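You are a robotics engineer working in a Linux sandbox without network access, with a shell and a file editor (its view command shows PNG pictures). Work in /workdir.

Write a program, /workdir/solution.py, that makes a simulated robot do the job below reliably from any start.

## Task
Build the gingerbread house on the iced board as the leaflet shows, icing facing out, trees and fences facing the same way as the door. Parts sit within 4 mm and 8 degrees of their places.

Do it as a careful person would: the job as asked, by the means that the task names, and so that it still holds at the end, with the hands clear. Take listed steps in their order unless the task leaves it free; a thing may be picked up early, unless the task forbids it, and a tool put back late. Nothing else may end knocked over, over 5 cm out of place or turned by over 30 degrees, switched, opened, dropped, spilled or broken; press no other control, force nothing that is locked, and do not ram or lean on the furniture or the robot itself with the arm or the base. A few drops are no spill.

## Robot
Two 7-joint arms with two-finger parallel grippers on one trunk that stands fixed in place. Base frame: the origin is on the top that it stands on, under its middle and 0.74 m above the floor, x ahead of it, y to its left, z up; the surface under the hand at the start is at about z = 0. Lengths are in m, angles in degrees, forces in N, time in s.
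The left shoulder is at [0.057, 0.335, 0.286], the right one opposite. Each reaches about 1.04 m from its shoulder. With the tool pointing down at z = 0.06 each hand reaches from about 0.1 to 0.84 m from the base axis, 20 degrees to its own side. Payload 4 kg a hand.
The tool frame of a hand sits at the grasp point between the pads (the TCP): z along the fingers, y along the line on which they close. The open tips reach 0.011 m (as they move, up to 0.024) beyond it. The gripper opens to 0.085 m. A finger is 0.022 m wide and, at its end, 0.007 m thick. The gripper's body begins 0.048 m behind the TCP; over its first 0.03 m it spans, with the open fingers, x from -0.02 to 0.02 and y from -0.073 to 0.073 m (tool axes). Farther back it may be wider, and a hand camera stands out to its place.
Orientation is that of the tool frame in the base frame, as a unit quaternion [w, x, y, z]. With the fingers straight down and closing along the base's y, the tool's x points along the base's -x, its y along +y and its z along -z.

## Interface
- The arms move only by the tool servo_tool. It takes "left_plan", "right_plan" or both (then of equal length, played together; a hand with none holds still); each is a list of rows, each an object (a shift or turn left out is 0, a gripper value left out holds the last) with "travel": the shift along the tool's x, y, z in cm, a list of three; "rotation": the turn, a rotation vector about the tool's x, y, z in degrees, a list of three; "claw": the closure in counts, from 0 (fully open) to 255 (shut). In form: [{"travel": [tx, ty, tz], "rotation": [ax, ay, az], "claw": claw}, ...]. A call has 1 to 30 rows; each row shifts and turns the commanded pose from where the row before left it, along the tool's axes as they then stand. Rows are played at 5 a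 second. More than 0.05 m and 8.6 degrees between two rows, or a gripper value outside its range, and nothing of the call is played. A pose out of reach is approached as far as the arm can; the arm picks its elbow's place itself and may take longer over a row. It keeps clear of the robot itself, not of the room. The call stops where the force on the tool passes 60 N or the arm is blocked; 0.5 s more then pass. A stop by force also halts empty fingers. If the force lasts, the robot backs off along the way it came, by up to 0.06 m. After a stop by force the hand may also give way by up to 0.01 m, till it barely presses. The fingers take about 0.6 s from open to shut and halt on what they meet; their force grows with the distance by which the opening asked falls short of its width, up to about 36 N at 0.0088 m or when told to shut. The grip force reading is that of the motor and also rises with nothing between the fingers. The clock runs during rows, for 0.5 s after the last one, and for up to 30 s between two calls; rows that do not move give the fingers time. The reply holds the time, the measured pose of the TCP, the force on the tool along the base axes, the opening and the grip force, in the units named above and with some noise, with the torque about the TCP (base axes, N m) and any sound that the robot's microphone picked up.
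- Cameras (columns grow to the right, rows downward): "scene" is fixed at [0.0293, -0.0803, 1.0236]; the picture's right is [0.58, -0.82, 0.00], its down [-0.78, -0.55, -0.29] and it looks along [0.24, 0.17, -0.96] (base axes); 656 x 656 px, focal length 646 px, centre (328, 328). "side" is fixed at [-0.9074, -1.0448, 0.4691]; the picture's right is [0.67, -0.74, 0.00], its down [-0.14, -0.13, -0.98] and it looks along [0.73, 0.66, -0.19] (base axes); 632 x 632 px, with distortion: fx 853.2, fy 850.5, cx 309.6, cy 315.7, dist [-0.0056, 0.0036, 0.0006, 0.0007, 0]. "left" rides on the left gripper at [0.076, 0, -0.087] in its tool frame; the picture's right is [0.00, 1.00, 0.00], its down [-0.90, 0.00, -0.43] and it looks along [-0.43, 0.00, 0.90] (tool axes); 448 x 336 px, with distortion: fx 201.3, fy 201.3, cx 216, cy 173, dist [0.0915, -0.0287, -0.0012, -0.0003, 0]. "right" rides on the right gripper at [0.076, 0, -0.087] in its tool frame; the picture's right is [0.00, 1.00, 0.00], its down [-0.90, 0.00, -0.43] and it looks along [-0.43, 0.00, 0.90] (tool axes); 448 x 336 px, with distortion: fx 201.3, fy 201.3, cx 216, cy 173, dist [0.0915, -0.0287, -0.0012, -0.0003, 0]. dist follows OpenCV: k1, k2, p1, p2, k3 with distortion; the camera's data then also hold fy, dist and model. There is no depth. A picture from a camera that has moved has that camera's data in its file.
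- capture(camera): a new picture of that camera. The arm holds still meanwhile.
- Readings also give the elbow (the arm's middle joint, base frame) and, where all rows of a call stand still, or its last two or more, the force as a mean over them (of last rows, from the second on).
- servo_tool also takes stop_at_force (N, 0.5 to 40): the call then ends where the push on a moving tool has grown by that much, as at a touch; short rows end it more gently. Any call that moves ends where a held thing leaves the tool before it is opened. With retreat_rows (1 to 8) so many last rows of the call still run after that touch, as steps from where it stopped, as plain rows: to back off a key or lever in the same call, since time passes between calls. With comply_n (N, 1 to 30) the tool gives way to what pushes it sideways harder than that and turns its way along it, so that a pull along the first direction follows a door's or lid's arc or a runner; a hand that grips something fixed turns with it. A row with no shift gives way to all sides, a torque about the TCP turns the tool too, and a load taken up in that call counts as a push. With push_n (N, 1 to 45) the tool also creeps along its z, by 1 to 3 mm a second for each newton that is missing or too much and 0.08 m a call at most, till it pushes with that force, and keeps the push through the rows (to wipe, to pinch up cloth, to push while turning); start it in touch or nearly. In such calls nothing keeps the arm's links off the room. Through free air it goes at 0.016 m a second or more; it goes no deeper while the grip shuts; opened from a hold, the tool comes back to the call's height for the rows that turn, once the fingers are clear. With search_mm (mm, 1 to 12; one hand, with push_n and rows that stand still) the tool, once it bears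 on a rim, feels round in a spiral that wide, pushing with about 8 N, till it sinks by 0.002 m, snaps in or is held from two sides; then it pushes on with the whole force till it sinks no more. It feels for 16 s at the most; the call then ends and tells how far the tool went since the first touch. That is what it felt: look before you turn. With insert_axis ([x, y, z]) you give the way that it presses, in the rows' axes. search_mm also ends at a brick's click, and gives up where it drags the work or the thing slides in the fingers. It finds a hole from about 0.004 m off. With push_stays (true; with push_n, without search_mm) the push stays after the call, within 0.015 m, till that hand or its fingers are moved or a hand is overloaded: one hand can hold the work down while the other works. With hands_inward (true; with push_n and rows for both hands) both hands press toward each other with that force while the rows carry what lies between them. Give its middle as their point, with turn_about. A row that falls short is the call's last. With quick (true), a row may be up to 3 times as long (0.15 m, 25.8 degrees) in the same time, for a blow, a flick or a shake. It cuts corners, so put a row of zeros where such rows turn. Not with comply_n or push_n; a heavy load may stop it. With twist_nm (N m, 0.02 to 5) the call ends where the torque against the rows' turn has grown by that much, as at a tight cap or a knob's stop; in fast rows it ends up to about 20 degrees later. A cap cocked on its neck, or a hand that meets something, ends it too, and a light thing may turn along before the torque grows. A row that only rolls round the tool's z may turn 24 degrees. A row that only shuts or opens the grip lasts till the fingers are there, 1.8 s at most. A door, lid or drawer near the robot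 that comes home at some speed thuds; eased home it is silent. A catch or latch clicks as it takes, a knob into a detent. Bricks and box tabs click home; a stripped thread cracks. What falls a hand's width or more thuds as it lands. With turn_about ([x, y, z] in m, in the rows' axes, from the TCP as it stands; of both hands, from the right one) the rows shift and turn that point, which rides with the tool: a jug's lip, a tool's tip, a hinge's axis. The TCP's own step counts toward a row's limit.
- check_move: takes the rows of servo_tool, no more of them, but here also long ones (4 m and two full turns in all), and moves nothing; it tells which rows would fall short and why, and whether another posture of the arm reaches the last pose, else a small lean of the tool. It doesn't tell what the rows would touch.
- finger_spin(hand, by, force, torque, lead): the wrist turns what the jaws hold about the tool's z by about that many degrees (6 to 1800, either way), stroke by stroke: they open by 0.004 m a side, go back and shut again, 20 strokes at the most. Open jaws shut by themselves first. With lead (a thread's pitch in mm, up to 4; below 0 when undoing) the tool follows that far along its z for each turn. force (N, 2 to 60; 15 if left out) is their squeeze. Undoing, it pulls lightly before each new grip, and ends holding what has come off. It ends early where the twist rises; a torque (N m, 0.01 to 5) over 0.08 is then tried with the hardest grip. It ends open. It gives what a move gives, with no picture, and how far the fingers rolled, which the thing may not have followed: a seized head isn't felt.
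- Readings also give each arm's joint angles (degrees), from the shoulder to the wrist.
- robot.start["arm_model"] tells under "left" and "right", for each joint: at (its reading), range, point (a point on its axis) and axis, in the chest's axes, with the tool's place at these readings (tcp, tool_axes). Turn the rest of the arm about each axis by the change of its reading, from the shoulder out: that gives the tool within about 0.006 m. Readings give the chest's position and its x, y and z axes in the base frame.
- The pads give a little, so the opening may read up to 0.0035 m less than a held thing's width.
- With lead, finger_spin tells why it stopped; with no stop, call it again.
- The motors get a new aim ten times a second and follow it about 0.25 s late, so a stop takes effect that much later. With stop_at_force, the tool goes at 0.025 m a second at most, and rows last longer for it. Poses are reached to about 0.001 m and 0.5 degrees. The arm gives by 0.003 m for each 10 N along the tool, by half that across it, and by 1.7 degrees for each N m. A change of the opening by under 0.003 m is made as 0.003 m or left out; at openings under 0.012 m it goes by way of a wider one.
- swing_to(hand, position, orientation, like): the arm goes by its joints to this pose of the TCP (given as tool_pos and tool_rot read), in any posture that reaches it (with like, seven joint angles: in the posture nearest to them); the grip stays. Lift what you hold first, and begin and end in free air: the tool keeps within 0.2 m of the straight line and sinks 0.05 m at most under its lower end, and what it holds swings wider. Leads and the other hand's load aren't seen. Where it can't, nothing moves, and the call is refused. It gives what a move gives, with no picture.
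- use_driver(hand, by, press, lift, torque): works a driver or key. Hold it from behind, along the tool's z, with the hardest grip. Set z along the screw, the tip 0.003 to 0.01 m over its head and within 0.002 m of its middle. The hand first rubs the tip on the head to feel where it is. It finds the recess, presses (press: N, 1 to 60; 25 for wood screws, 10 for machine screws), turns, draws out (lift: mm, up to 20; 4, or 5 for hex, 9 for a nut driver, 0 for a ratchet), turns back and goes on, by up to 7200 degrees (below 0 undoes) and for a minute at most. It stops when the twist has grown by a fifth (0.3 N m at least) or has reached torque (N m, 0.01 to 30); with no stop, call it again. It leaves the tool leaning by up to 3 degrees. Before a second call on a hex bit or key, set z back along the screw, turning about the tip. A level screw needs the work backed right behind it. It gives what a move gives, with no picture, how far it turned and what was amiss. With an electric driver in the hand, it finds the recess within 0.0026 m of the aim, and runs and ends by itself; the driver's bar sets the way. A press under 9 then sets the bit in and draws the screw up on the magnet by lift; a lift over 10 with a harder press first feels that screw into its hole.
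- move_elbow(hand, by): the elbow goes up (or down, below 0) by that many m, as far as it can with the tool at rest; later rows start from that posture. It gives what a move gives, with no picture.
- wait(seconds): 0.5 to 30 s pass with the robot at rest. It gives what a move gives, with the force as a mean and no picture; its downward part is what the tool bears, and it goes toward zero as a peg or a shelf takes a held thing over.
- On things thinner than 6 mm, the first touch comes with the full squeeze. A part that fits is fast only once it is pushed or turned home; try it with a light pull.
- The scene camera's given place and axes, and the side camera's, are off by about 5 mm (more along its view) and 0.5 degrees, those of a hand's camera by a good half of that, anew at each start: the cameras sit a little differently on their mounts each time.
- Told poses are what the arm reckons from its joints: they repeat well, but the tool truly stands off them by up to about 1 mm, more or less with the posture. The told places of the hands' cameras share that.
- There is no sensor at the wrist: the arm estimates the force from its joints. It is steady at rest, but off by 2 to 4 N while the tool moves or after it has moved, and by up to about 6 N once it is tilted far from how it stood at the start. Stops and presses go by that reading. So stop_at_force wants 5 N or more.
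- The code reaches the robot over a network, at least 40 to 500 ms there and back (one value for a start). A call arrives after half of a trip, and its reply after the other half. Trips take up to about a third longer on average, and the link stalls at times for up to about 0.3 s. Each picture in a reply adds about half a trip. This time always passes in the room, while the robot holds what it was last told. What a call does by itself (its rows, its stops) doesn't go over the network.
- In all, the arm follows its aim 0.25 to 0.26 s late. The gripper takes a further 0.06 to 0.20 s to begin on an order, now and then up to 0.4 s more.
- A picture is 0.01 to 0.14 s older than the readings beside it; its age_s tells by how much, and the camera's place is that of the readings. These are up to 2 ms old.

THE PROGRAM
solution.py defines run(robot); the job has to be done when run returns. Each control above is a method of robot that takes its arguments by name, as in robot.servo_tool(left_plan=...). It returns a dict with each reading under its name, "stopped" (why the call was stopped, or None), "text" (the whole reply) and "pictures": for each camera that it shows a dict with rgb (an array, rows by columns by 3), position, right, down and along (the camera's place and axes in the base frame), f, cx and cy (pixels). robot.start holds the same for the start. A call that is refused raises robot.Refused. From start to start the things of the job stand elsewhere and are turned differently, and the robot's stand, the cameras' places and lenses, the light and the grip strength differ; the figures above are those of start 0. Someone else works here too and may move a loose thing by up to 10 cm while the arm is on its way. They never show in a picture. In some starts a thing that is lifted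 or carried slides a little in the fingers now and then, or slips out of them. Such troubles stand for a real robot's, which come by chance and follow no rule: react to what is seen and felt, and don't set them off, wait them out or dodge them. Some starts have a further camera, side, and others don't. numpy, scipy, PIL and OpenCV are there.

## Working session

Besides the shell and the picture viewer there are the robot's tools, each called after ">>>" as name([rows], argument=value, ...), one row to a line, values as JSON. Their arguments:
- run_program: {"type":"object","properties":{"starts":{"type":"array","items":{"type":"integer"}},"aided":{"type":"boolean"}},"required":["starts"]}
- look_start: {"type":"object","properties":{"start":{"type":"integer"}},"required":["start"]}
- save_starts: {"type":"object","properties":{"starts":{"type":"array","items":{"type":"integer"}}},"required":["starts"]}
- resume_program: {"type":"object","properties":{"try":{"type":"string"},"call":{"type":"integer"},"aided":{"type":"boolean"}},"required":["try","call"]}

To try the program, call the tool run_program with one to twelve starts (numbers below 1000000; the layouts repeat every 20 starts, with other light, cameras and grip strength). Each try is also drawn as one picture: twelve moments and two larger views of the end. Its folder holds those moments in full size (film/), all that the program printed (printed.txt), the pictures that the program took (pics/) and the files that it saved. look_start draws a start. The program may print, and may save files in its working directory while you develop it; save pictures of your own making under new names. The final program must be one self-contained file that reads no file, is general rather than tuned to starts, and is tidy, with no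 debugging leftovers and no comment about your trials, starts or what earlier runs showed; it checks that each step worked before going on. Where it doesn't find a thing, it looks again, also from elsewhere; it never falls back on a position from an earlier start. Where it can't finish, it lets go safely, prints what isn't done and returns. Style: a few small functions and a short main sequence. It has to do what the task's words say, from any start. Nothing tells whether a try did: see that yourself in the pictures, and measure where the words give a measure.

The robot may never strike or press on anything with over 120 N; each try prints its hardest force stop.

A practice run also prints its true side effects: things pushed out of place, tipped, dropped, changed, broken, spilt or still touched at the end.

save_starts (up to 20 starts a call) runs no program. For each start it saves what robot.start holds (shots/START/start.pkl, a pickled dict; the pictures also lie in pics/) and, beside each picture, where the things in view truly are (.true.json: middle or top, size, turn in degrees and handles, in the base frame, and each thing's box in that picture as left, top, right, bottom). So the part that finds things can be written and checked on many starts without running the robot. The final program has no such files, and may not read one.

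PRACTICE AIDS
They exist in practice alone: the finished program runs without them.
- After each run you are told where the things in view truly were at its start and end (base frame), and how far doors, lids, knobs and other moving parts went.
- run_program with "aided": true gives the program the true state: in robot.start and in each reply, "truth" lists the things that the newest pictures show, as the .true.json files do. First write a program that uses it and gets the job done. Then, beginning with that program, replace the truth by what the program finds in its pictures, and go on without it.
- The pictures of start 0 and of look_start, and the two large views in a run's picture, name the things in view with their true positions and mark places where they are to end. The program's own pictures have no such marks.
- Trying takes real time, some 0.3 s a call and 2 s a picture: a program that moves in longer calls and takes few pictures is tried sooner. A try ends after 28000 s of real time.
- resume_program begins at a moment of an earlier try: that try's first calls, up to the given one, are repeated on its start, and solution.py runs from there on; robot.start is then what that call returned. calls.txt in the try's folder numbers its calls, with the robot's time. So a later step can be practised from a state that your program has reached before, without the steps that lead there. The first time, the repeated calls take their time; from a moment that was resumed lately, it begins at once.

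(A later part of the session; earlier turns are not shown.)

```bash
cd /workdir/dev; cat p4_site.py p5_plan.py
```

```text
# ---------------------------------------------------------------- finding things

KIT = {GABLE: 2, SLAB: 2, WALL: 2, FENCE: 2, TREE: 2, CHIMNEY: 1, LOLLIPOP: 1}
IN_HAND = spread([3, 1.5, 3], [1, 6, 1])


def fit_resting(shots, part, guess, bodies):
    """Fit a piece that keeps its height and its tilt."""
    axes = abs(guess[:3, :3].T)
    sigma = spread(axes @ [4, 4, 0.4], axes @ [0.2, 0.2, 5])
    return fit(shots, part, guess, sigma, bodies, floor=part.flat * 0.021)


def overlap(first, second):
    points = carry(inv(first.pose) @ second.pose, second.shape.filling(3 * MM))
    return first.shape.distance(points).min() < MM


class Site:
    """The robot's arms and cameras, and the room as far as they have seen it."""

    def __init__(self, robot):
        self.robot, self.room, self.camera = robot, Room(), Camera(spread(8, 0.6))
        self.arms = [Arm(robot, side, self.room) for side in ("left", "right")]
        self.arms[0].other, self.arms[1].other = self.arms[::-1]

    def overview(self, reply=None):
        data = (reply or self.robot.capture(camera="scene"))["pictures"]["scene"]
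        shot = Shot(data, self.camera, [], np.concatenate([arm.bulk() for arm in self.arms]) * [1, 1, 1, 1.15])
        keep(shot, "scene")  # DEV
        return shot

    def find_board(self, shots, sigma):
        guesses = Overlay(shots).search(BOARD, shift(z=0.018), 4)
        return best_fit(shots, BOARD, guesses, sigma)

    def get_bearings(self):
        """Draw the hands back, and find the board and the leaflet behind it well enough to move about."""
        scene = [self.overview(self.robot.start)]
        for arm in self.arms:
            arm.move(frame(arm.tool[:3, :3], (min(arm.tool[0, 3], 0.36), arm.tool[1, 3], 0.29)))
        hands = [arm.look() for arm in self.arms]
        for arm in self.arms:
            arm.park()
        scene.append(self.overview())
        for shots in (scene, hands):
            board, support = self.find_board(shots, spread(9, [0.5, 0.5, 5]))
            say("board", board is not None and show(board), support)  # DEV
            if support > 0.5:
                break
        else:
            raise Trouble("the board is not to be seen")
        self.room.board = Body(BOARD, board)
        behind = (TABLE[..., 0] > carry(board, BOARD.skin)[:, 0].max() + 0.04) & (abs(TABLE[..., 1] - board[1, 3]) < 0.35)
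        guesses = Overlay(shots, [self.room.board]).search(LEAFLET, np.eye(4), 5, 0, np.arange(-16, 17, 2), behind)
        pose, support = best_fit(shots, LEAFLET, guesses, spread([9, 9, 2], [0.5, 0.5, 5]), [self.room.board])
        say("leaflet", pose is not None and show(pose), support)  # DEV
        if support < 0.3:
            raise Trouble("the leaflet is not to be seen")
        self.room.fixed += [Body(LEAFLET, pose), Body(WINDOW_WALL, pose)]
        self.room.unseen = Body(UNSEEN, pose)
        return shots

    def tour(self, offset=0.0):
        """Pictures of the board from close by, and of the table on both sides of it."""
        near, wide = [], []
        for arm, side in zip(self.arms, (1, -1)):
            arm.other.park()
            near += [arm.view(self.room.board.pose[:3, 3], 0.24, -side * heading, tilt) for heading, tilt in ((90, 32), (45, 10), (-15, 32))]
            wide += [arm.view((x + offset, side * (y + offset), 0), 0.33, 0, 12)
                     for x, y in ((0.17, 0.12), (0.38, 0.22), (0.38, 0.45), (0.17, 0.45))]
        self.arms[1].park()
        return [shot for shot in near if shot], [shot for shot in wide if shot]

    def first_survey(self):
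        first, room = self.get_bearings(), self.room
        near, wide = self.tour()
        board, support = self.find_board(near, spread([9, 9, 1], [0.1, 0.1, 5]))
        say("board", show(board), support, len(near), len(wide))  # DEV
        if support < 0.2:
            raise Trouble("the board is not to be seen")
        if first[0].camera is self.camera:
            correction = board @ inv(room.board.pose)
            self.camera.mount = inv(first[0].told) @ correction @ first[0].told
            for body in room.fixed[1:] + [room.unseen]:
                body.pose = correction @ body.pose
        shots = first + near + wide
        room.board.pose = calibrate(shots, board)
        balance_white(shots, room.board.pose)
        say("board", show(room.board.pose), [show(c.mount) for c in (self.camera, self.arms[0].camera, self.arms[1].camera)])  # DEV
        self.take_stock(shots[1:])

    def survey(self, offset):
        """Look everywhere again, as things are not where they were."""
        room = self.room
        room.clutter = None
        near, wide = self.tour(offset)
        shots = [self.overview()] + near + wide
        guesses = [room.board.pose] + Overlay(shots).search(BOARD, shift(z=0.018), 3)
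        board, support = best_fit(shots, BOARD, guesses, spread([9, 9, 0.3], [0.05, 0.05, 5]))
        say("board", show(board), support)  # DEV
        room.move_board(board)
        self.take_stock(shots)

    def take_stock(self, shots):
        """Find the pieces that are still loose, and whatever else stands on the table."""
        room = self.room
        overlay, room.loose = Overlay(shots, [room.post] + room.built), []
        for part, count in KIT.items():
            count -= sum(piece.shape is part for piece in room.built)
            guesses = overlay.search(part, part.rest, count + 3, part.flat * 0.02) if count else []
            fits = [fit_resting(shots, part, T, room.pieces()) for T in guesses]
            for pose, support in sorted(fits, key=lambda found: -found[1]):
                piece = Body(part, pose)
                if count and support > 0.5 and not any(overlap(piece, other) for other in room.pieces()):
                    room.loose.append(piece)
                    count -= 1
                    say("  found", part.name, show(pose), "%.2f" % support, error(self, piece))  # DEV
            if count: say("  MISSING", part.name, [round(f[1], 2) for f in fits])  # DEV
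        room.clutter = cKDTree(Overlay(shots, room.fixed[:2] + [room.board] + room.pieces()).clutter())

    def refit(self, piece, shot):
        """Make sure that a loose piece is still in its place, and take its pose from this picture."""
        pose, support = fit_resting([shot], piece.shape, piece.pose, self.room.pieces(piece))
        say("  refit", piece.shape.name, show(inv(piece.pose) @ pose), "%.2f" % support, error(self, Body(piece.shape, pose)))  # DEV
        if support < 0.45:
            raise Trouble(f"the {piece.shape.name} is not where it was")
        piece.pose = between(piece.pose, pose, 2)[0] if apart(piece.pose, pose)[0] < 2.5 * MM else pose

    def close_view(self, target, *direction):
        for arm in sorted(self.arms, key=lambda arm: norm(arm.stand[0, :2] - target[:2])):
            shot = arm.other.park() and arm.view(target, *direction)
            if shot:
                return shot
        raise Trouble("no hand can get a close look")

    def shows_door(self, piece):
        """Look at the faces of a flat piece, and turn its pose so that the icing is toward -y; tells whether it has a door."""
        for way in np.sign(piece.pose[0, 1]) * np.array([1, -1]):
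            heading = np.degrees(np.arctan2(way * piece.pose[1, 1], way * piece.pose[0, 1]))
            shot = self.close_view(piece.middle, 0.24, heading, 42, (15, -15, 40, -40), (1, 0.7))
            self.refit(piece, shot)
            front, icing, red, seen = face_colours(shot, piece, self.room.pieces(piece))
            say("  face", front, "icing %.2f red %.2f seen %.2f" % (icing, red, seen))  # DEV
            if icing > 0.1:
                piece.pose = piece.pose @ turn("z", 0 if front else 180)
                return red > 0.5
        raise Trouble(f"the icing of the {piece.shape.name} is not to be seen")

    def watch(self, worker, pose):
        """Bring the other hand to where it best sees the worker's load at this pose."""
        watcher, part, tool = worker.other, worker.load.shape, pose @ inv(worker.load.pose)
        hand, target = Body(worker.hand().shape, tool), carry(pose, part.middle * [1, 1, 0.5])
        own = worker.imagine(tool, hand)
        own.balls = own.balls[:0]
        goals, costs = [], []
        for heading in range(0, 360, 20):
            for distance, tilt in ((0.21, 62), (0.26, 62), (0.26, 48), (0.32, 55)):
                poses = [viewpoint(target, distance, heading, tilt, roll) for roll in (0, 90, 180, 270)]
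                doubt = doubt_after([own, watcher.imagine(poses[0], hand)], part, pose, IN_HAND, self.room.pieces())
                goals, costs = goals + poses, costs + [5 * doubt] * len(poses)
        low = np.array([shift(z=-0.02) @ tool, tool])
        q = worker.kin.solve(low, [worker.q] * 2)[0]
        watcher.fingers(OPEN)
        ok = watcher.go_to_any(goals, np.array(costs), np.concatenate([worker.kin.balls(q), hand_balls(low, worker.gap)], 1).reshape(-1, 4))
        say("  watch", ok, "doubt %.2f best %.2f" % (doubt_after([own, watcher.imagine(watcher.tool, hand)], part, pose, IN_HAND, self.room.pieces()), min(costs) / 5), (watcher.tool @ LENS)[:3, 3] - target)  # DEV
        return ok

    def regard(self, part, guess, sigma=IN_HAND):
        """The pose of a piece on or over the board, measured against the board in pictures by both hands."""
        room, shots = self.room, [arm.look() for arm in self.arms]
        before = room.pieces() + [Body(part, guess)]
        board, support = fit(shots, BOARD, room.board.pose, spread([4, 4, 0.2], [0.03, 0.03, 2]), before, slack=spread(1, 0.2))
        say("  board", show(inv(room.board.pose) @ board), "%.2f" % support)  # DEV
        if support < 0.4:
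            raise Trouble("the board is not where it was")
        room.move_board(board)
        for shot in shots:
            seen, _ = fit([shot], BOARD, board, spread(1, 0.25), before, (3, 2, 1.5, 1.5), slack=np.zeros(6))
            shot.nudge = inv(shot.pose) @ board @ inv(seen) @ shot.pose
        floor = board[2, 3] + 2 * MM
        pose, support = fit(shots, part, guess, sigma, room.pieces(), floor=floor)
        if support < 0.65:
            slid = [guess @ shift(*part.middle) @ shift(x, 0, z) @ turn("y", a) @ shift(*-part.middle)
                    for x in (0, -0.007, 0.007) for z in (0, -0.008, 0.006) for a in (0, -14, 14)]
            pose, support = best_fit(shots, part, slid, sigma, room.pieces(), floor=floor)
        note_fit(shots, part, guess, pose, room)  # DEV
        say("  regard", part.name, show(inv(guess) @ pose), "%.2f" % support, error(self, Body(part, pose)))  # DEV
        if support < 0.35:
            raise Trouble(f"the {part.name} is not to be seen where it should be")
        return pose


# ---------------------------------------------------------------- the leaflet, and how to carry out a step of it

@dataclass(eq=False)
class Way:
    """A piece's poses from its seat: down to just over it, and then into the mouth of its slot."""
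    approach: list
    dip: list


@dataclass(eq=False)
class Step:
    """A piece's seat on the board, the ways that lead there, and the turns that leave it alike."""
    name: str
    part: Part
    seat: np.ndarray
    ways: list
    turns: tuple = (0,)
    door: bool = False


def up(mm, heading=0):
    return shift(z=mm * MM) @ turn("z", heading)


def corner_first(half_length, tilt):
    """Ways that dip one corner into the slot and slide it to the end, so that the other corner must fit."""
    def pose(side, along, height, share):
        corner = side * half_length * MM
        return shift(corner + side * along * MM, 0, height * MM) @ turn("y", side * tilt * share) @ shift(-corner)

    return [Way([pose(s, -2.2, 38, 1), pose(s, -2.2, 17, 1)],
                [pose(s, -2.2, 14, 1), pose(s, -2.2, 9.3, 1), pose(s, 1.2, 9.3, 1), pose(s, 1.8, 6.5, 0), up(6)]) for s in (1, -1)]


def leaflet_steps():
    def slot(x, y, heading=0):
        return shift(x * MM, y * MM, -12 * MM) @ turn("z", heading)

    def roof(side):
        return slot(0, 35, 90 - 90 * side) @ shift(52 * MM, 0, 61 * MM) @ turn("y", 40) @ shift(x=-34.2 * MM) @ turn("z", 90)

    between_gables = [Way([up(85, a), up(40, a), up(40), up(18)], [up(14), up(8)]) for a in (25, -25)]
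    sides = (("left", -1), ("right", 1))
    return [Step("door gable", GABLE, slot(0, -10), corner_first(45, 3.5), door=True),
            Step("window gable", GABLE, slot(0, 80, 180), corner_first(45, 3.5)),
            *[Step(f"{name} wall", WALL, slot(41.5 * s, 35, 90 * s), between_gables) for name, s in sides],
            *[Step(f"{name} roof slab", SLAB, roof(s), [Way([up(30), up(12)], [up(4), up(2)])], (0, 180)) for name, s in sides],
            Step("chimney", CHIMNEY, slot(0, 35) @ up(100.7), [Way([up(35), up(10)], [up(5), up(3)])], (0, 180)),
            *[Step(f"{name} tree", TREE, slot(66 * s, -52), corner_first(9, 13)) for name, s in sides],
            Step("lollipop", LOLLIPOP, slot(26, -52), [Way([up(40), up(18)], [up(14), up(8)])], tuple(range(0, 360, 15))),
            *[Step(f"{name} fence", FENCE, slot(52 * s, -94), corner_first(30, 5)) for name, s in sides]]


@dataclass(eq=False)
class Plan:
    """held: the piece in the tool frame; seat and way as in a step; q_pick and q_entry: joint angles over both places."""
    cost: float
    arm: Arm
    held: np.ndarray
    width: float
    seat: np.ndarray
    way: Way
    hover: float = 0.0
    q_pick: np.ndarray = None
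    q_seat: np.ndarray = None
    q_entry: np.ndarray = None


def tilt_of(T):
    """The angle between a pose's z and the vertical."""
    return np.degrees(np.arccos(abs(T[..., 2, 2]).clip(max=1)))


def grasps(piece):
    """The tool poses that take hold of a piece, each with the width there and how awkward it is."""
    part = piece.shape
    for rank, (upright, width) in enumerate(part.holds):
        reach = reach_of_tips(width)
        tips = [(a, b * width / 2, reach) for a in (-0.011, 0.011) for b in (-1, 1)]
        for flip in (0, 180):
            for lean in sorted({s * lean for lean in part.leans for s in (1, -1)}):
                G = upright @ turn("z", flip) @ turn("y", lean) @ shift(z=0.011 - reach)
                G = piece.pose @ shift(z=max(0, part.floor - carry(G, tips)[:, 2].min())) @ G
                G = shift(z=max(0, 1.5 * MM - carry(G, tips)[:, 2].min())) @ G
                if G[2, 2] < -0.45:
                    yield G, width, 0.3 * rank + (tilt_of(G) / 28) ** 2


def opening(width, to_take):
    """How far the fingers open to take a piece, or to let it go."""
    return min(width + (0.016 if to_take else 0.006), 0.08)


def tightness(arm, poses, q, gap, piece):
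    """The cost of how near the arm comes to other things at these poses: infinite if it would touch them."""
    room, balls = arm.room, arm.outline(poses, q, gap)
    free = min(distance_from(room.fixed + room.pieces(piece), balls, False), arm.off_itself(poses, q))
    if min(free, distance_from([room.board], balls)) < 0.4 * MM:
        return np.inf
    return 3 * ramp(free, 0.015, 0) + min(6.0, ramp(room.off_clutter(balls), 0.01, 0).sum() / 40)


def work_out(plan, piece):
    """Complete a plan by the moves at both ends, and add to its cost."""
    arm, room = plan.arm, plan.arm.room
    grasp = piece.pose @ inv(plan.held)
    lowest = carry(grasp, gripper(round(opening(plan.width, True) / MM)).skin)[:, 2].min()
    plan.hover = max(carry(piece.pose, piece.shape.skin)[:, 2].max() + 0.018 - lowest, 0.035)
    pick = np.array([grasp, shift(z=plan.hover / 2) @ grasp, shift(z=plan.hover) @ grasp])
    place = np.array([room.board.pose @ plan.seat @ T @ inv(plan.held) for T in [np.eye(4), plan.way.dip[1]] + plan.way.approach[::-1]])
    q_pick, q_place = arm.follow(plan.q_pick, pick), arm.follow(plan.q_seat, place)
    if q_pick is None or q_place is None:
        plan.cost = np.inf
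        return plan
    plan.q_pick, plan.q_entry = q_pick[-1], q_place[-1]
    plan.cost += tightness(arm, place, q_place, opening(plan.width, False), piece)
    if plan.cost < np.inf:
        plan.cost += tightness(arm, pick, q_pick, opening(plan.width, True), piece)
    return plan


def can_carry(plan, piece):
    arm, room = plan.arm, plan.arm.room
    start = shift(z=plan.hover) @ piece.pose @ inv(plan.held)
    entry = room.board.pose @ plan.seat @ plan.way.approach[0] @ inv(plan.held)
    with room.without(piece), arm.supposing(plan.width):
        return arm.route(start, plan.q_pick, entry, plan.q_entry, Body(piece.shape, plan.held), alone=True) is not None


def plans(arms, step, piece):
    """The ways to bring a piece to its seat with one grasp, best first."""
    board, rough, done = arms[0].room.board.pose, [], []
    tools, widths, awkward = map(np.array, zip(*grasps(piece)))
    held = inv(tools) @ piece.pose
    for arm in arms:
        q_pick, pick_cost = arm.kin.postures(tools)
        options = [(i, step.seat @ turn("z", a)) for i in np.flatnonzero(np.isfinite(pick_cost)) for a in step.turns]
        options = [(i, seat) for i, seat in options if (seat @ inv(held[i]))[2, 2] < -0.25]
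        if options:
            seated = np.array([board @ seat @ inv(held[i]) for i, seat in options])
            for (i, seat), tilt, q, cost in zip(options, tilt_of(seated), *arm.kin.postures(seated)):
                cost += pick_cost[i] + awkward[i] + (tilt / 45) ** 2 + abs(q - q_pick[i]).max() / 150
                rough += [Plan(cost, arm, held[i], widths[i], seat, way, 0.0, q_pick[i], q) for way in step.ways]
    rough = sorted((plan for plan in rough if plan.cost < 20), key=lambda plan: plan.cost)
    while rough or done:
        best = min(done, key=lambda plan: plan.cost, default=None)
        if rough and (best is None or rough[0].cost < best.cost):
            done += [plan for plan in [work_out(rough.pop(0), piece)] if plan.cost < np.inf]
        else:
            done.remove(best)
            if can_carry(best, piece):
                yield best


def detours(arms, step, piece):
    """Steps that lay a piece down in a free place from where one grasp brings it to its seat, with their costs."""
    room, part = arms[0].room, piece.shape
    spots = [np.array([[x, y, 0.02, 0.03]]) for x in np.arange(0.14, 0.5, 0.05) for y in np.arange(-0.35, 0.36, 0.05)]
    with room.without(piece):
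        spots = [s[0, :3] for s in spots if min(distance_from(room.bodies(), s, False), room.off_clutter(s)[0]) > 0.04]
    rise = [inv(part.rest) @ up(mm) @ part.rest for mm in (40, 10, 5)]
    for spot in sorted(spots, key=lambda spot: norm(spot - piece.middle))[:24:2]:
        for heading in range(0, 360, 60):
            pose = shift(*spot[:2]) @ turn("z", heading) @ shift(*-carry(part.rest, part.middle) * [1, 1, 0]) @ part.rest
            aside = Step(f"{step.name} laid aside", part, inv(room.board.pose) @ pose, [Way(rise[:1], rise[1:])])
            first = next(plans(arms, aside, piece), None)
            with room.without(piece):
                second = first and next(plans(arms, step, Body(part, pose)), None)
            if second:
                yield first.cost + second.cost, aside
```

```bash
cd /workdir/dev; cat p6_work.py dbg.py lib.py vf.py
```

```text
# ---------------------------------------------------------------- the work

SEARCH = [(0, 0), (0, 0), (0, 1.1), (0, -1.1), (1, 0), (-1, 0), (1, 1.5), (-1, -1.5), (-1, 1.5), (1, -1.5)]


def choose(site, step):
    """The loose piece that suits a step, after a close look at it."""
    seat = (site.room.board.pose @ step.seat)[:3, 3]
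    for piece in sorted((p for p in site.room.loose if p.shape is step.part), key=lambda p: norm(p.middle - seat)):
        if not piece.shape.flat:
            site.refit(piece, site.close_view(piece.middle, 0.24, 0, 12))
            return piece
        if site.shows_door(piece) == step.door:
            return piece
    raise Trouble(f"no {step.name} is to be found")


def take(site, step, piece):
    """Pick a piece up in a way that suits the step, and tell that way."""
    for plan in islice(plans(site.arms, step, piece), 6):
        arm, above = plan.arm, shift(z=plan.hover)
        say("  plan", arm.side, "cost %.1f" % plan.cost, "tilt %.0f" % tilt_of(piece.pose @ inv(plan.held)), show(plan.held), plan.q_pick.round(), plan.q_entry.round())  # DEV
        arm.other.park()
        arm.fingers(opening(plan.width, True))
        if arm.travel(above @ piece.pose @ inv(plan.held), plan.q_pick):
            break
    else:
        raise Trouble(f"no hand can take the {piece.shape.name}")
    site.refit(piece, arm.look())
    grasp = piece.pose @ inv(plan.held)
    arm.move(above @ grasp, grasp, stop_at_force=9)
    state(arm, "around")  # DEV
    arm.fingers(plan.width - (1.33 if piece.shape.flat else 2.2) * MM)
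    state(arm, "shut")  # DEV
    if not arm.holding() or abs(arm.gap - plan.width) > 3.5 * MM:
        raise Trouble(f"the fingers missed the {piece.shape.name}")
    arm.load, arm.source = Body(piece.shape, plan.held), piece.pose
    site.room.loose.remove(piece)
    arm.move(above @ grasp, step=0.008)
    state(arm, "lifted")  # DEV
    return plan


def let_go(arm):
    """Open the fingers a little and draw them back along themselves."""
    piece, arm.load = Body(arm.load.shape, arm.tool @ arm.load.pose), None
    arm.fingers(opening(arm.gap, False))
    depth = reach_of_tips(arm.gap) - carry(inv(arm.tool) @ piece.pose, piece.shape.skin)[:, 2].min()
    arm.move(arm.aim @ shift(z=-min(depth + 0.012, 0.06)), step=0.012)
    return piece


def lay_down(site, arm, pose):
    """Set the load down at a pose away from the board."""
    goal = pose @ inv(arm.load.pose)
    if arm.go_to_any([shift(z=0.04) @ goal], margin=-0.03):
        arm.glide(shift(z=0.5 * MM) @ goal, stop_at_force=6)
        site.room.loose.append(let_go(arm))


def tool_for(plan, offset):
    """The tool pose that has the load at this offset from its seat."""
    return plan.arm.room.board.pose @ plan.seat @ offset @ inv(plan.arm.load.pose)


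def check_load(site, plan):
    """Measure how the load sits in the hand; tells how high its foot's higher end is over the seat."""
    arm, load = plan.arm, plan.arm.load
    if not arm.holding():
        raise Trouble(f"the {load.shape.name} has slipped out")
    if load.shape.flat:
        load.pose = plan.held @ motion(twist_of(inv(plan.held) @ load.pose) * [1, 0, 1, 0, 1, 0])
    pose = site.regard(load.shape, arm.tool @ load.pose)
    load.pose, offset = inv(arm.tool) @ pose, inv(site.room.board.pose @ plan.seat) @ pose
    say("    at", show(offset), "F", arm.reply[arm.side + "_wrist_force"], "grip", arm.grip)  # DEV
    return carry(offset, load.shape.skin[load.shape.skin[:, 2] < MM])[:, 2].max()


def seat_load(site, plan, aside):
    """One go at bringing the load from just over its seat right down into it; tells whether it got there."""
    arm, sunk = plan.arm, plan.arm.load.shape.sunk
    poised, *dip = [tool_for(plan, aside @ T) for T in plan.way.dip]
    arm.settle(poised)
    state(arm, "poised")  # DEV
    ahead = shift(*(arm.aim - poised)[:3, 3])
    arm.glide(*[ahead @ T for T in dip], step=0.002, stop_at_force=7)
    state(arm, "in")  # DEV
    if sunk and check_load(site, plan) > sunk - 1.8 * MM:
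        return False
    for _ in range(2):
        arm.glide(tool_for(plan, shift(z=0.2 * MM)), step=0.003, stop_at_force=7)
        state(arm, "seated")  # DEV
        if check_load(site, plan) < 2.2 * MM:
            return True
    return False


def put(site, plan):
    """Carry the load to its seat, watched by the other hand, and leave it there; tells how it then stands."""
    arm, part = plan.arm, plan.arm.load.shape
    if not arm.travel(tool_for(plan, plan.way.approach[0]), plan.q_entry):
        raise Trouble(f"there is no way for the {part.name}")
    state(arm, "entry")  # DEV
    site.watch(arm, site.room.board.pose @ plan.seat @ plan.way.approach[-1])
    check_load(site, plan)
    arm.move(*[tool_for(plan, T) for T in plan.way.approach], stop_at_force=9)
    for x, y in SEARCH:
        check_load(site, plan)
        if seat_load(site, plan, shift(x * MM, y * MM)):
            piece = let_go(arm)
            piece.pose = site.regard(part, piece.pose, spread(2, 3))
            return piece
        say("  MISSED")  # DEV
        height = (inv(site.room.board.pose @ plan.seat) @ arm.tool @ arm.load.pose)[2, 3]
        arm.move(shift(z=part.sunk + 0.009 - height) @ arm.aim, tool_for(plan, plan.way.approach[-1]), step=0.006)
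    raise Trouble(f"the {part.name} does not go into its place")


def sits(site, step, piece):
    """Whether a piece stands in its seat."""
    seats = [site.room.board.pose @ step.seat @ turn("z", a) for a in step.turns]
    offset = min((inv(seat) @ piece.pose for seat in seats), key=lambda T: apart(np.eye(4), T)[1])
    distance = norm(carry(offset, step.part.middle) - step.part.middle)
    angle = tilt_of(offset) if step.part is LOLLIPOP else apart(np.eye(4), offset)[1]
    say("  PLACED", step.name, "%.1f mm %.1f deg" % (distance / MM, angle), show(offset))  # DEV
    return distance < 3.2 * MM and angle < 6


def carry_out(site, step):
    room, piece = site.room, choose(site, step)
    if not next(plans(site.arms, step, piece), None):
        _, aside = min(islice(detours(site.arms, step, piece), 5), key=lambda found: found[0], default=(0, None))
        if not aside:
            raise Trouble(f"no hand can take the {step.part.name}")
        lay_down(site, take(site, aside, piece).arm, room.board.pose @ aside.seat)
        piece = choose(site, step)
    for _ in range(3):
        piece = put(site, take(site, step, piece))
        if sits(site, step, piece):
            return room.built.append(piece)
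        room.loose.append(piece)
    raise Trouble(f"the {step.name} does not stay in its place")


def clear_hands(site):
    """Put back what a hand still holds, and take both hands out of the way."""
    for arm in sorted(site.arms, key=lambda arm: arm.load is not None):
        if arm.load and arm.holding():
            arm.glide(shift(z=0.03) @ arm.aim, step=0.01)
            lay_down(site, arm, arm.source)
        elif arm.load or arm.gap < 0.07:
            arm.load = None
            arm.fingers(opening(arm.gap, False))
            arm.glide(shift(z=0.05) @ arm.aim, step=0.012)
        arm.park()


def attempt(site, step):
    """Carry out a step, looking round anew after each trouble; tells whether it is done."""
    for offset in (0.03, -0.03, 0.0):
        try:
            carry_out(site, step)
            return True
        except Trouble as trouble:
            print(f"{step.name}: {trouble}")
            if STOP_AT_TROUBLE: raise  # DEV
            clear_hands(site)
            site.survey(offset)
    return False


def run(robot):
    site, steps = Site(robot), leaflet_steps()
    begin(site)  # DEV
    try:
        site.first_survey()
        while steps:
            say("STEP", steps[0].name)  # DEV
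            if not attempt(site, steps[0]):
                break
            steps.pop(0)
        clear_hands(site)
    except Trouble as trouble:
        print(trouble)
    finally:  # DEV
        dump(site)  # DEV
    print("Not done: " + ", ".join(step.name for step in steps) if steps else "The house is built.")


import pickle, time
np.set_printoptions(precision=2, suppress=True, linewidth=220)
LOG, FITS, STATE = [], [], {"t": 0, "truth": [], "calls": 0}
STOP_AT_TROUBLE = True
def show(T): return '%s ypr %s' % ((T[:3, 3] * 1000).round(1), Rotation.from_matrix(T[:3, :3]).as_euler('ZYX', degrees=True).round(1))
def say(*a): print('%4.0f #%d p%d' % (STATE["t"], STATE["calls"], len(LOG)), *a, flush=True)
NAMES = {id(s): n for n, s in list(globals().items()) if isinstance(s, Shape)}
def body(b): return (NAMES.get(id(b.shape)) or [g for g in range(100) if gripper(g) is b.shape][0], b.pose.copy())
def keep(shot, tag):
    shot.index = len(LOG)
    LOG.append(dict(tag=tag, told=shot.told, png=cv2.imencode('.png', shot.rgb.astype(np.uint8))[1], focal=shot.focal, centre=shot.centre, dist=shot.dist,
                    hands=[body(b) for b in shot.hands], balls=shot.balls, room=[body(b) for b in STATE["site"].room.pieces()] if "site" in STATE else []))
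def note_fit(shots, part, guess, pose, room):
    FITS.append(dict(shots=[s.index for s in shots], nudges=[s.nudge for s in shots], part=NAMES[id(part)], guess=guess, pose=pose, board=room.board.pose.copy(), pieces=[body(b) for b in room.pieces()]))
def dump(site):
    cams = dict(scene=site.camera, left=site.arms[0].camera, right=site.arms[1].camera)
    pickle.dump(dict(shots=LOG, fits=FITS, cams={k: (c.mount, c.white) for k, c in cams.items()}, fixed=[body(b) for b in site.room.fixed], board=site.room.board and site.room.board.pose,
                     clutter=site.room.clutter and site.room.clutter.data.astype(np.float32)), open('log.pkl', 'wb'))
    say("cpu %.0f" % time.process_time())
def heard(arm):
    r = arm.reply; STATE["t"] = r["time"]
    lines = [l for l in r["text"].splitlines() if "heard" in l]
    if lines or r["stopped"]: say("  !!", arm.side, r["stopped"], lines)
def begin(site):
    STATE["site"] = site; robot = site.robot; STATE["truth"] = robot.start.get("truth", [])
    class Spy:
        def __getattr__(self, name):
            f = getattr(robot, name)
            if name not in ("servo_tool", "capture", "swing_to", "wait"): return f
            def call(**k):
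                STATE["calls"] += 1
                r = f(**k)
                if "truth" in r: STATE["truth"] = r["truth"] + [u for u in STATE["truth"] if u["name"] not in {t["name"] for t in r["truth"]}]
                return r
            return call
    site.robot = site.arms[0].robot = site.arms[1].robot = Spy()
def error(site, piece):
    ts = [t for t in STATE["truth"] if piece.shape.name.split()[-1] in t["name"]]
    if not ts: return ''
    t = min(ts, key=lambda t: norm(piece.middle - t["centre"]))
    return 'err %s tilt %s' % (((piece.middle - t["centre"]) * 1000).round(1), t.get("tilt"))
def state(arm, tag=''):
    r = arm.reply
    say('    [%s] %s F=%s gap=%.1f grip=%.1f' % (tag, show(inv(arm.aim) @ arm.tool), r[arm.side + '_wrist_force'], arm.gap * 1000, arm.grip))
import pickle,json,time,sys,glob
exec(''.join(open('/workdir/dev/'+f).read() for f in ('p1_geom.py','p2_see.py','p3_arm.py','p5_plan.py')))
from mont import mont
np.set_printoptions(precision=2,suppress=True,linewidth=200)
def heard(a): pass
def keep(s,t): return s
def show(T): return '%s ypr %s'%(T[:3,3]*1000,Rotation.from_matrix(T[:3,:3]).as_euler('ZYX',degrees=True))
def draw(shot,items,sc=3,crop=None,mask=None):
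    im=cv2.resize(shot.rgb.astype(np.uint8),None,fx=sc,fy=sc,interpolation=cv2.INTER_CUBIC)
    for shape,T in items:
        p=shot.pixels(shape.rim(carry(inv(T),shot.pose[:3,3]))[0],T)
        for q in (p+.5)*sc-.5: cv2.circle(im,tuple(int(round(a*4)) for a in q),3,(0,255,255),-1,cv2.LINE_AA,2)
    if mask is not None:
        m=cv2.resize(mask,None,fx=sc,fy=sc,interpolation=cv2.INTER_NEAREST); im[cv2.Canny(m*255,50,100)>0]=(255,0,255)
    if crop:
        c=(shot.pixels(items[0][0].middle,items[0][1])*sc).astype(int); c=np.clip(c,crop,np.array(im.shape[1::-1])-crop); im=im[c[1]-crop:c[1]+crop,c[0]-crop:c[0]+crop]
    return im
def truth(i):
    seen={}
    for f in glob.glob(f'/workdir/shots/{i%20}/pics/*.true.json'):
        for t in json.load(open(f))['things']: seen[(t['name'],tuple(t['centre']))]=t
    return list(seen.values())
PARTS={'door gable':GABLE,'window gable':GABLE,'gingerbread wall':WALL,'biscuit tree':TREE,'biscuit fence':FENCE,'roof slab':SLAB,'biscuit chimney':CHIMNEY,'red lollipop':LOLLIPOP}
def truth_pose(t):
    p=PARTS[t['name']]; yaw=t['yaw']+(90 if p is SLAB else 0)
    if p is LOLLIPOP: return shift(*t['centre'][:2])@turn('z',yaw+LOLLI_YAW)@shift(*-carry(p.rest,p.middle)*[1,1,0])@p.rest
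    return shift(*t['centre'][:2])@turn('z',yaw)@p.rest
LOLLI_YAW=270
class Fake:
    def __init__(s,i): s.start=pickle.load(open(f'/workdir/shots/{i}/start.pkl','rb'))
def truth_room(i):
    room=Room(); rb=Fake(i); arms=[Arm(rb,s,room) for s in ('left','right')]; arms[0].other,arms[1].other=arms[::-1]
    pts=[np.array([[5,5,5.]])]
    for t in truth(i):
        if t['name']=='gingerbread leaflet':
            leaf=shift(*t['centre'][:2])@turn('z',t['yaw']+90)@shift(x=-.0965)
            room.fixed+=[Body(LEAFLET,leaf),Body(WINDOW_WALL,leaf)]; room.unseen=Body(UNSEEN,leaf)
        elif t['name']=='iced board': room.board=Body(BOARD,shift(*t['centre'][:2],.018)@turn('z',t['yaw']))
        elif t['name'] in PARTS:
            b=Body(PARTS[t['name']],truth_pose(t)); b.door=t['name']=='door gable'; room.loose.append(b)
        else:
            sz=np.array(t['size']); g=np.stack(np.meshgrid(*[np.arange(-a/2,a/2,d) for a,d in zip(sz,(.006,.006,.012))]),-1).reshape(-1,3)
            pts.append(carry(shift(*t['centre'])@turn('z',t['yaw']),g))
    room.clutter=cKDTree(np.concatenate(pts))
    return room,arms
exec(open('/workdir/dev/p4_site.py').read())
def say(*a): print(*a)
def unbody(b): return Body(gripper(b[0]) if isinstance(b[0],int) else globals()[b[0]],b[1])
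def load(run):
    D=pickle.load(open(glob.glob(f'/workdir/runs/{run}/log.pkl')[0],'rb')); cams={}
    for k,(m,w) in D['cams'].items(): cams[k]=Camera(spread(3,.4)); cams[k].mount,cams[k].white=m,w
    S=[]
    for d in D['shots']:
        P=d['told']; s=Shot(dict(right=P[:3,0],down=P[:3,1],along=P[:3,2],position=P[:3,3],rgb=cv2.imdecode(d['png'],1),f=d['focal'][0],fy=d['focal'][1],cx=d['centre'][0],cy=d['centre'][1],dist=d['dist']),cams[d['tag']],[unbody(b) for b in d['hands']],d['balls'])
        s.room=[unbody(b) for b in d['room']]; s.tag=d['tag']; S.append(s)
    for f in D['fits']:
        for k,n in zip(f['shots'],f['nudges']): S[k].nudge=n
        f['part']=globals()[f['part']]; f['pieces']=[unbody(b) for b in f['pieces']]; f['S']=[S[k] for k in f['shots']]
    return D,S
def fitpics(f,sc=4,crop=300,mask=True):
    return [draw(s,[(f['part'],f['pose']),(BOARD,f['board'])],sc,crop,s.hiding(f['part'],f['pose'],f['pieces']) if mask else None) for s in f['S']]
exec(open('/workdir/dev/lib.py').read())
ims=[]
for a in sys.argv[1:]:
    run,ps=a.split(':'); D,S=load(run)
    for p in ps.split(','):
        f=[f for f in D['fits'] if f['shots'][-1]==int(p)-1][0]; ims+=fitpics(f,4,260)
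mont(ims,'/workdir/v/a.png',4 if len(ims)>4 else 2,1 if len(ims)>4 else 1.3)
```

```bash
cd /workdir; ls runs; tail -60 runs/012_start0/printed.txt; ls runs/012_start0
```

```text
002_start17
003_start0
004_start0
005_start0
006_start0
007_start0
008_start0
009_start12
009_start2
010_start0
010_start1
010_start2
010_start3
010_start4
010_start5
010_start6
010_start7
010_start8
010_start9
011_start0
011_start5
012_start0
012_start5
 162 #90 p34 STEP window gable
 173 #96 p35   refit gable [-0.3  1.3  0.2] ypr [ 0.1 -0.   0.1] 0.98 err [ 0.1 -1.2 -0.3] tilt 0
 173 #96 p35   face False icing 0.32 red 0.00 seen 0.86
 173 #96 p35   plan left cost 1.3 tilt 8 [11.4 -0.  94.1] ypr [-180.   -8. -180.] [-18.  25.  -4. 107.  -8.  50. -74.] [44. 35.  1. 89.  3. 59. 48.]
 179 #99 p36   refit gable [-0.7 -0.9  0. ] ypr [-0.3  0.   0.2] 0.87 err [-0.5 -0.4 -0.4] tilt 0
 182 #100 p36     [around] [ 0.3 -0.3 -0.4] ypr [-0.2 -0.1 -0.1] F=[1.5, -0.4, -1.8] gap=22.8 grip=0.2
 183 #101 p36     [shut] [ 0.3 -0.4 -0.3] ypr [-0.2 -0.1 -0.1] F=[1.3, -0.4, -1.8] gap=6.9 grip=4.6
 185 #102 p36     [lifted] [ 0.1 -0.4 -0.7] ypr [-0.2 -0.1 -0.1] F=[0.5, -0.7, -1.0] gap=6.9 grip=3.9
 194 #105 p36     [entry] [ 0.2  0.2 -0.1] ypr [-0.1 -0.2 -0.2] F=[0.6, -0.5, -1.6] gap=6.9 grip=4.7
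 201 #108 p36   watch True doubt 0.51 best 0.31 [ 0.13 -0.23  0.18]
 201 #110 p38   board [-0.1  1.2 -0. ] ypr [-0.1 -0.  -0. ] 0.85
 201 #110 p38   regard gable [-2.7 -0.1  1.2] ypr [0.3 0.6 0.8] 0.85 err [ 0.9 -1.7  1.8] tilt 4
 201 #110 p38     at [-4.7  1.6 42.1] ypr [0.5 3.9 1. ] F [0.6, -0.5, -1.6] grip 4.7
 203 #113 p40   board [-0.1  0.1 -0. ] ypr [-0.  0. -0.] 0.83
 203 #113 p40   regard gable [-0.9 -0.2 -0.6] ypr [0.4 0.9 0.9] 0.85 err [ 0.4 -1.   0.8] tilt 3
 203 #113 p40     at [-3.3  0.5 19.2] ypr [0.  4.3 0.2] F [1.5, -1.7, -1.8] grip 3.8
 206 #117 p40     [poised] [ 0.2  0.3 -0.3] ypr [-0.1  0.1 -0.2] F=[1.5, -1.7, -2.9] gap=6.9 grip=4.4
 209 #118 p40     [in] [-0.4  0.1  0.6] ypr [-0.2  0.   0.2] F=[1.4, -1.3, -2.2] gap=7.1 grip=4.8
 209 #120 p42   board [ 0.2  0.1 -0. ] ypr [-0.  0. -0.] 0.90
 209 #120 p42   regard gable [-1.3 -0.1 -0.3] ypr [0.6 0.6 0.7] 0.77 err [ 0.7 -0.8  0.4] tilt 1
 209 #120 p42     at [-0.6 -0.3  5.6] ypr [ 0.4  0.7 -0.4] F [1.4, -1.3, -2.2] grip 4.8
 210 #121 p42     [seated] [0.8 0.  0.5] ypr [0.1 0.  0. ] F=[1.1, -1.2, -1.4] gap=7.1 grip=4.2
 210 #123 p44   board [-0.1 -0.  -0. ] ypr [ 0.  0. -0.] 0.88
 210 #123 p44   regard gable [0.4 0.1 0.1] ypr [ 0.5 -0.1  0.8] 0.79 err [ 0.6 -1.3  0.4] tilt 0
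 210 #123 p44     at [-0.5  0.3 -0.4] ypr [-0.1 -0.1  0.1] F [1.1, -1.2, -1.4] grip 4.2
 212 #127 p46   board [-0.1  0.2 -0. ] ypr [-0.  0. -0.] 0.92
 212 #127 p46   regard gable [ 0.6 -0.7 -0.7] ypr [-0.4  0.  -0.4] 0.82 err [ 1.9 -0.7 -0.3] tilt 0
 212 #127 p46   PLACED window gable 1.1 mm 0.5 deg [ 0.  -0.2 -1.1] ypr [-0.5 -0.1 -0.3]
 212 #127 p46 STEP left wall
 226 #134 p47   refit wall [-0.6  2.3 -0. ] ypr [ 4.3  0.  -0. ] 0.82 err [3.  0.2 0.2] tilt 0
 226 #134 p47   face True icing 0.29 red 0.00 seen 0.80
 226 #134 p47   plan left cost 1.8 tilt 0 [-0.   0.  60.9] ypr [-180.    0. -180.] [  13.   24.   -0.  119.   -0.   37. -108.] [ 46.  26.   8. 103.  -4.  51. -59.]
 247 #139 p48   refit wall [-6.  -2.4  0.1] ypr [-1.9 -0.   0. ] 0.81 err [-1.   5.7  0.2] tilt 0
 249 #140 p48     [around] [-0.2 -0.4  0.2] ypr [-0.1 -0.1 -0. ] F=[1.1, -0.4, -0.3] gap=22.8 grip=0.0
 250 #141 p48     [shut] [-0.1 -0.5  0.3] ypr [-0.1 -0.1 -0. ] F=[1.4, -0.6, -0.3] gap=6.9 grip=4.4
 252 #142 p48     [lifted] [-0.3 -0.3 -0.2] ypr [-0.1 -0.1 -0. ] F=[1.0, 1.0, -0.7] gap=6.9 grip=4.0
 258 #145 p48     [entry] [ 0.2 -0.2  0.1] ypr [-0.4  0.1  0. ] F=[1.4, 0.4, -1.4] gap=6.9 grip=4.5
 265 #149 p48   watch True doubt 1.01 best 0.78 [ 0.1  -0.17  0.17]
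 265 #151 p50   board [-0.6 -1.5 -0. ] ypr [ 0. -0.  0.] 0.82
 265 #151 p50   regard wall [6.1 0.3 0.6] ypr [-0.9  0.   0.3] 0.92 err [-0.6 -0.3 -0.1] tilt 0
 265 #151 p50     at [ 3.7  3.1 85.5] ypr [24.5  0.2  0.3] F [1.4, 0.4, -1.4] grip 4.5
 269 #154 p52   board [-0.   0.2 -0. ] ypr [0. 0. 0.] 0.66
 269 #154 p52   regard wall [-0.7  1.1 -0. ] ypr [0.  0.5 0.5] 0.74 err [-0.3 -1.2  0.3] tilt 0
 269 #154 p52     at [-0.5  0.9 18. ] ypr [1.1 0.7 0.2] F [1.4, -0.6, 0.8] grip 3.9
 272 #158 p52     [poised] [-0.2  0.2 -0.1] ypr [-0.1 -0.  -0.1] F=[1.9, 0.3, -0.3] gap=6.9 grip=3.8
 274 #159 p52     [in] [ 0.   0.1 -0. ] ypr [-0.1 -0.  -0.1] F=[1.0, -0.3, -1.8] gap=6.9 grip=3.6
 274 #161 p54   board [ 0.2 -0.1 -0. ] ypr [0. 0. 0.] 0.68
 274 #161 p54   regard wall [ 0.1  0.4 -0.1] ypr [-0.1 -0.4 -0.1] 1.00 err [-0.5 -0.4  0.9] tilt 0
 274 #161 p54     at [ 0.3 -0.4  8.5] ypr [-0.1 -0.4 -0.5] F [1.0, -0.3, -1.8] grip 3.6
 275 #162 p54     [seated] [-0.  -0.   0.1] ypr [ 0.1 -0.2  0. ] F=[0.3, -0.5, -1.6] gap=6.9 grip=4.0
 275 #164 p56   board [-0.1 -0.  -0. ] ypr [-0.  0.  0.] 0.67
 275 #164 p56   regard wall [6.6 0.2 6. ] ypr [-0.1 -0.7 -0.2] 0.42 err [-6.9 -0.2  6.5] tilt 0
 275 #164 p56     at [ 6.8 -0.1  6.1] ypr [-0.1 -0.9 -0.1] F [0.3, -0.5, -1.6] grip 4.0
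 277 #165 p56     [seated] [-1.4  0.5 -1.5] ypr [ 0.2 -0.3  0. ] F=[-3.4, 0.5, 2.2] gap=6.9 grip=4.8
 277 #167 p58   board [ 0.1  0.8 -0. ] ypr [-0.1  0.   0. ] 0.77
 277 #167 p58   regard wall [ 0. -0.  0.] ypr [-0.  0.  0.] 0.00 err [-3.   0.5  3.2] tilt 0
left wall: the wall is not to be seen where it should be
the wall is not to be seen where it should be
 277 #167 p58 cpu 30
Not done: left wall, right wall, left roof slab, right roof slab, chimney, left tree, right tree, lollipop, left fence, right fence
calls.txt
film
film.png
log.pkl
pics
printed.txt
solution.py
```

```bash
cd /workdir; tail -42 runs/012_start5/printed.txt
```

```text
 242 #119 p42   board [-0.2 -0.  -0. ] ypr [-0.  0. -0.] 0.99
 242 #119 p42   regard gable [-0.4 -0.1  0.1] ypr [ 0.3  0.  -0.3] 0.83 err [ 0.3  0.  -1.9] tilt 0
 242 #119 p42     at [-0.1 -0.3  6.3] ypr [ 0.4 -0.  -0.1] F [-1.4, -1.3, -0.4] grip 5.7
 244 #120 p42     [seated] [-0.4 -0.2  1.4] ypr [-0.4  0.2  0.1] F=[-2.1, -1.2, 0.9] gap=6.6 grip=5.9
 244 #122 p44   board [-0.1  0.2  0. ] ypr [ 0.  0. -0.] 1.00
 244 #122 p44   regard gable [-0.6 -0.5 -0.6] ypr [ 0.1  0.6 -0.4] 0.84 err [-0.2  0.3 -3. ] tilt 0
 244 #122 p44     at [-0.7 -0.6 -1.8] ypr [ 0.2  0.8 -0.1] F [-2.1, -1.2, 0.9] grip 5.9
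 247 #126 p46   board [ 0.1 -0.2  0. ] ypr [0. 0. 0.] 1.00
 247 #126 p46   regard gable [ 0.   0.5 -0.2] ypr [-0.3 -0.1 -0. ] 0.80 err [ 0.3  0.3 -3.2] tilt 0
 247 #126 p46   PLACED window gable 2.0 mm 0.8 deg [-0.5 -0.3 -2. ] ypr [-0.1  0.7 -0.1]
 247 #126 p46 STEP left wall
 261 #132 p47   refit wall [-1.2  3.8  0. ] ypr [ 2. -0. -0.] 0.96 err [ 4.1  0.7 -0.6] tilt 0
 261 #132 p47   face True icing 0.31 red 0.00 seen 0.80
 261 #132 p47   plan right cost 6.6 tilt 0 [-0.   0.  60.9] ypr [180.   0. 180.] [56. 51.  1. 63. -1. 66. 35.] [ 40.  33.  -7.  93.   5.  55. -24.]
 287 #141 p48   refit wall [-3.5 -3.3  0.2] ypr [-2.5 -0.   0. ] 0.69 err [ 0.8  4.2 -0.4] tilt 0
 290 #142 p48     [around] [-0.  -0.2  0.1] ypr [-0.2  0.   0.1] F=[-0.9, 0.0, -1.3] gap=23.8 grip=0.0
 291 #143 p48     [shut] [ 0.2 -0.2 -0.1] ypr [0.1 0.  0.1] F=[-0.9, 0.3, -1.6] gap=7.0 grip=6.4
 293 #144 p48     [lifted] [-0.1  0.2 -0.7] ypr [0.1 0.1 0. ] F=[-1.4, 0.2, -2.7] gap=7.0 grip=6.0
 300 #147 p48     [entry] [0.1 0.  0.3] ypr [-0.2  0.   0.1] F=[0.7, 0.3, -1.0] gap=6.6 grip=6.4
 307 #150 p48   watch True doubt 1.18 best 0.72 [0.12 0.2  0.12]
 307 #152 p50   board [-0.3 -0.3  0. ] ypr [-0. -0.  0.] 1.00
 307 #152 p50   regard wall [5.6 0.2 0.2] ypr [-0.   0.4  0.2] 0.94 err [-1.   0.2 -0.7] tilt 0
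 307 #152 p50     at [ 4.7  2.6 84.9] ypr [25.3  0.4  0. ] F [0.7, 0.3, -1.0] grip 6.4
 312 #155 p52   board [0.1 0.1 0. ] ypr [0. 0. 0.] 1.00
 312 #155 p52   regard wall [-0.2  0.1 -1. ] ypr [-0.2  0.6  0.3] 1.00 err [-1.3 -0.3 -1.9] tilt 1
 312 #155 p52     at [-0.  -0.  16.7] ypr [-0.2  0.5 -0.1] F [0.0, 0.0, -0.6] grip 6.7
 316 #159 p52     [poised] [ 0.6 -0.3  0.2] ypr [0.2 0.  0.2] F=[0.0, 0.9, -1.3] gap=6.6 grip=6.3
 318 #160 p52     [in] [-0.2  0.1  0.7] ypr [ 0.2 -0.1  0.2] F=[0.2, 1.3, 0.0] gap=6.6 grip=6.5
 318 #162 p54   board [0. 0. 0.] ypr [-0.  0.  0.] 1.00
 318 #162 p54   regard wall [-0.2  0.  -0.5] ypr [-0.   0.2  0. ] 0.83 err [-1.4  0.5 -1.6] tilt 1
 318 #162 p54     at [ 0.3 -0.1  6.9] ypr [ 0.   0.1 -0.5] F [0.2, 1.3, 0.0] grip 6.5
 320 #163 p54     [seated] [-0.1 -0.1  0.3] ypr [-0.   0.3 -0.1] F=[-1.3, -0.5, -0.8] gap=6.6 grip=6.7
 320 #165 p56   board [-0.  -0.1  0. ] ypr [0. 0. 0.] 1.00
 320 #165 p56   regard wall [-7.6 -0.1 -7. ] ypr [ 0.  13.2  0. ] 0.50 err [-0.7 -0.2 -9.5] tilt 1
 320 #165 p56     at [-7.9 -0.1 -7.1] ypr [ 0.1 13.4  0.1] F [-1.3, -0.5, -0.8] grip 6.7
 322 #166 p56     [seated] [-0.3 -0.4  0.3] ypr [-0.1  0.1  0.1] F=[-0.6, 1.5, 0.2] gap=6.6 grip=6.7
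 322 #168 p58   board [-0.1 -0.3  0. ] ypr [-0.  0.  0.] 0.89
 322 #168 p58   regard wall [0. 0. 0.] ypr [-0.  0. -0.] 0.00 err [-3.5  0.1 -8.5] tilt 10
left wall: the wall is not to be seen where it should be
the wall is not to be seen where it should be
 322 #168 p58 cpu 35
Not done: left wall, right wall, left roof slab, right roof slab, chimney, left tree, right tree, lollipop, left fence, right fence
```

```bash
cd /workdir/dev; python vf.py 012_start0:52,54,56 012_start5:56
```

```text
(no output)
```

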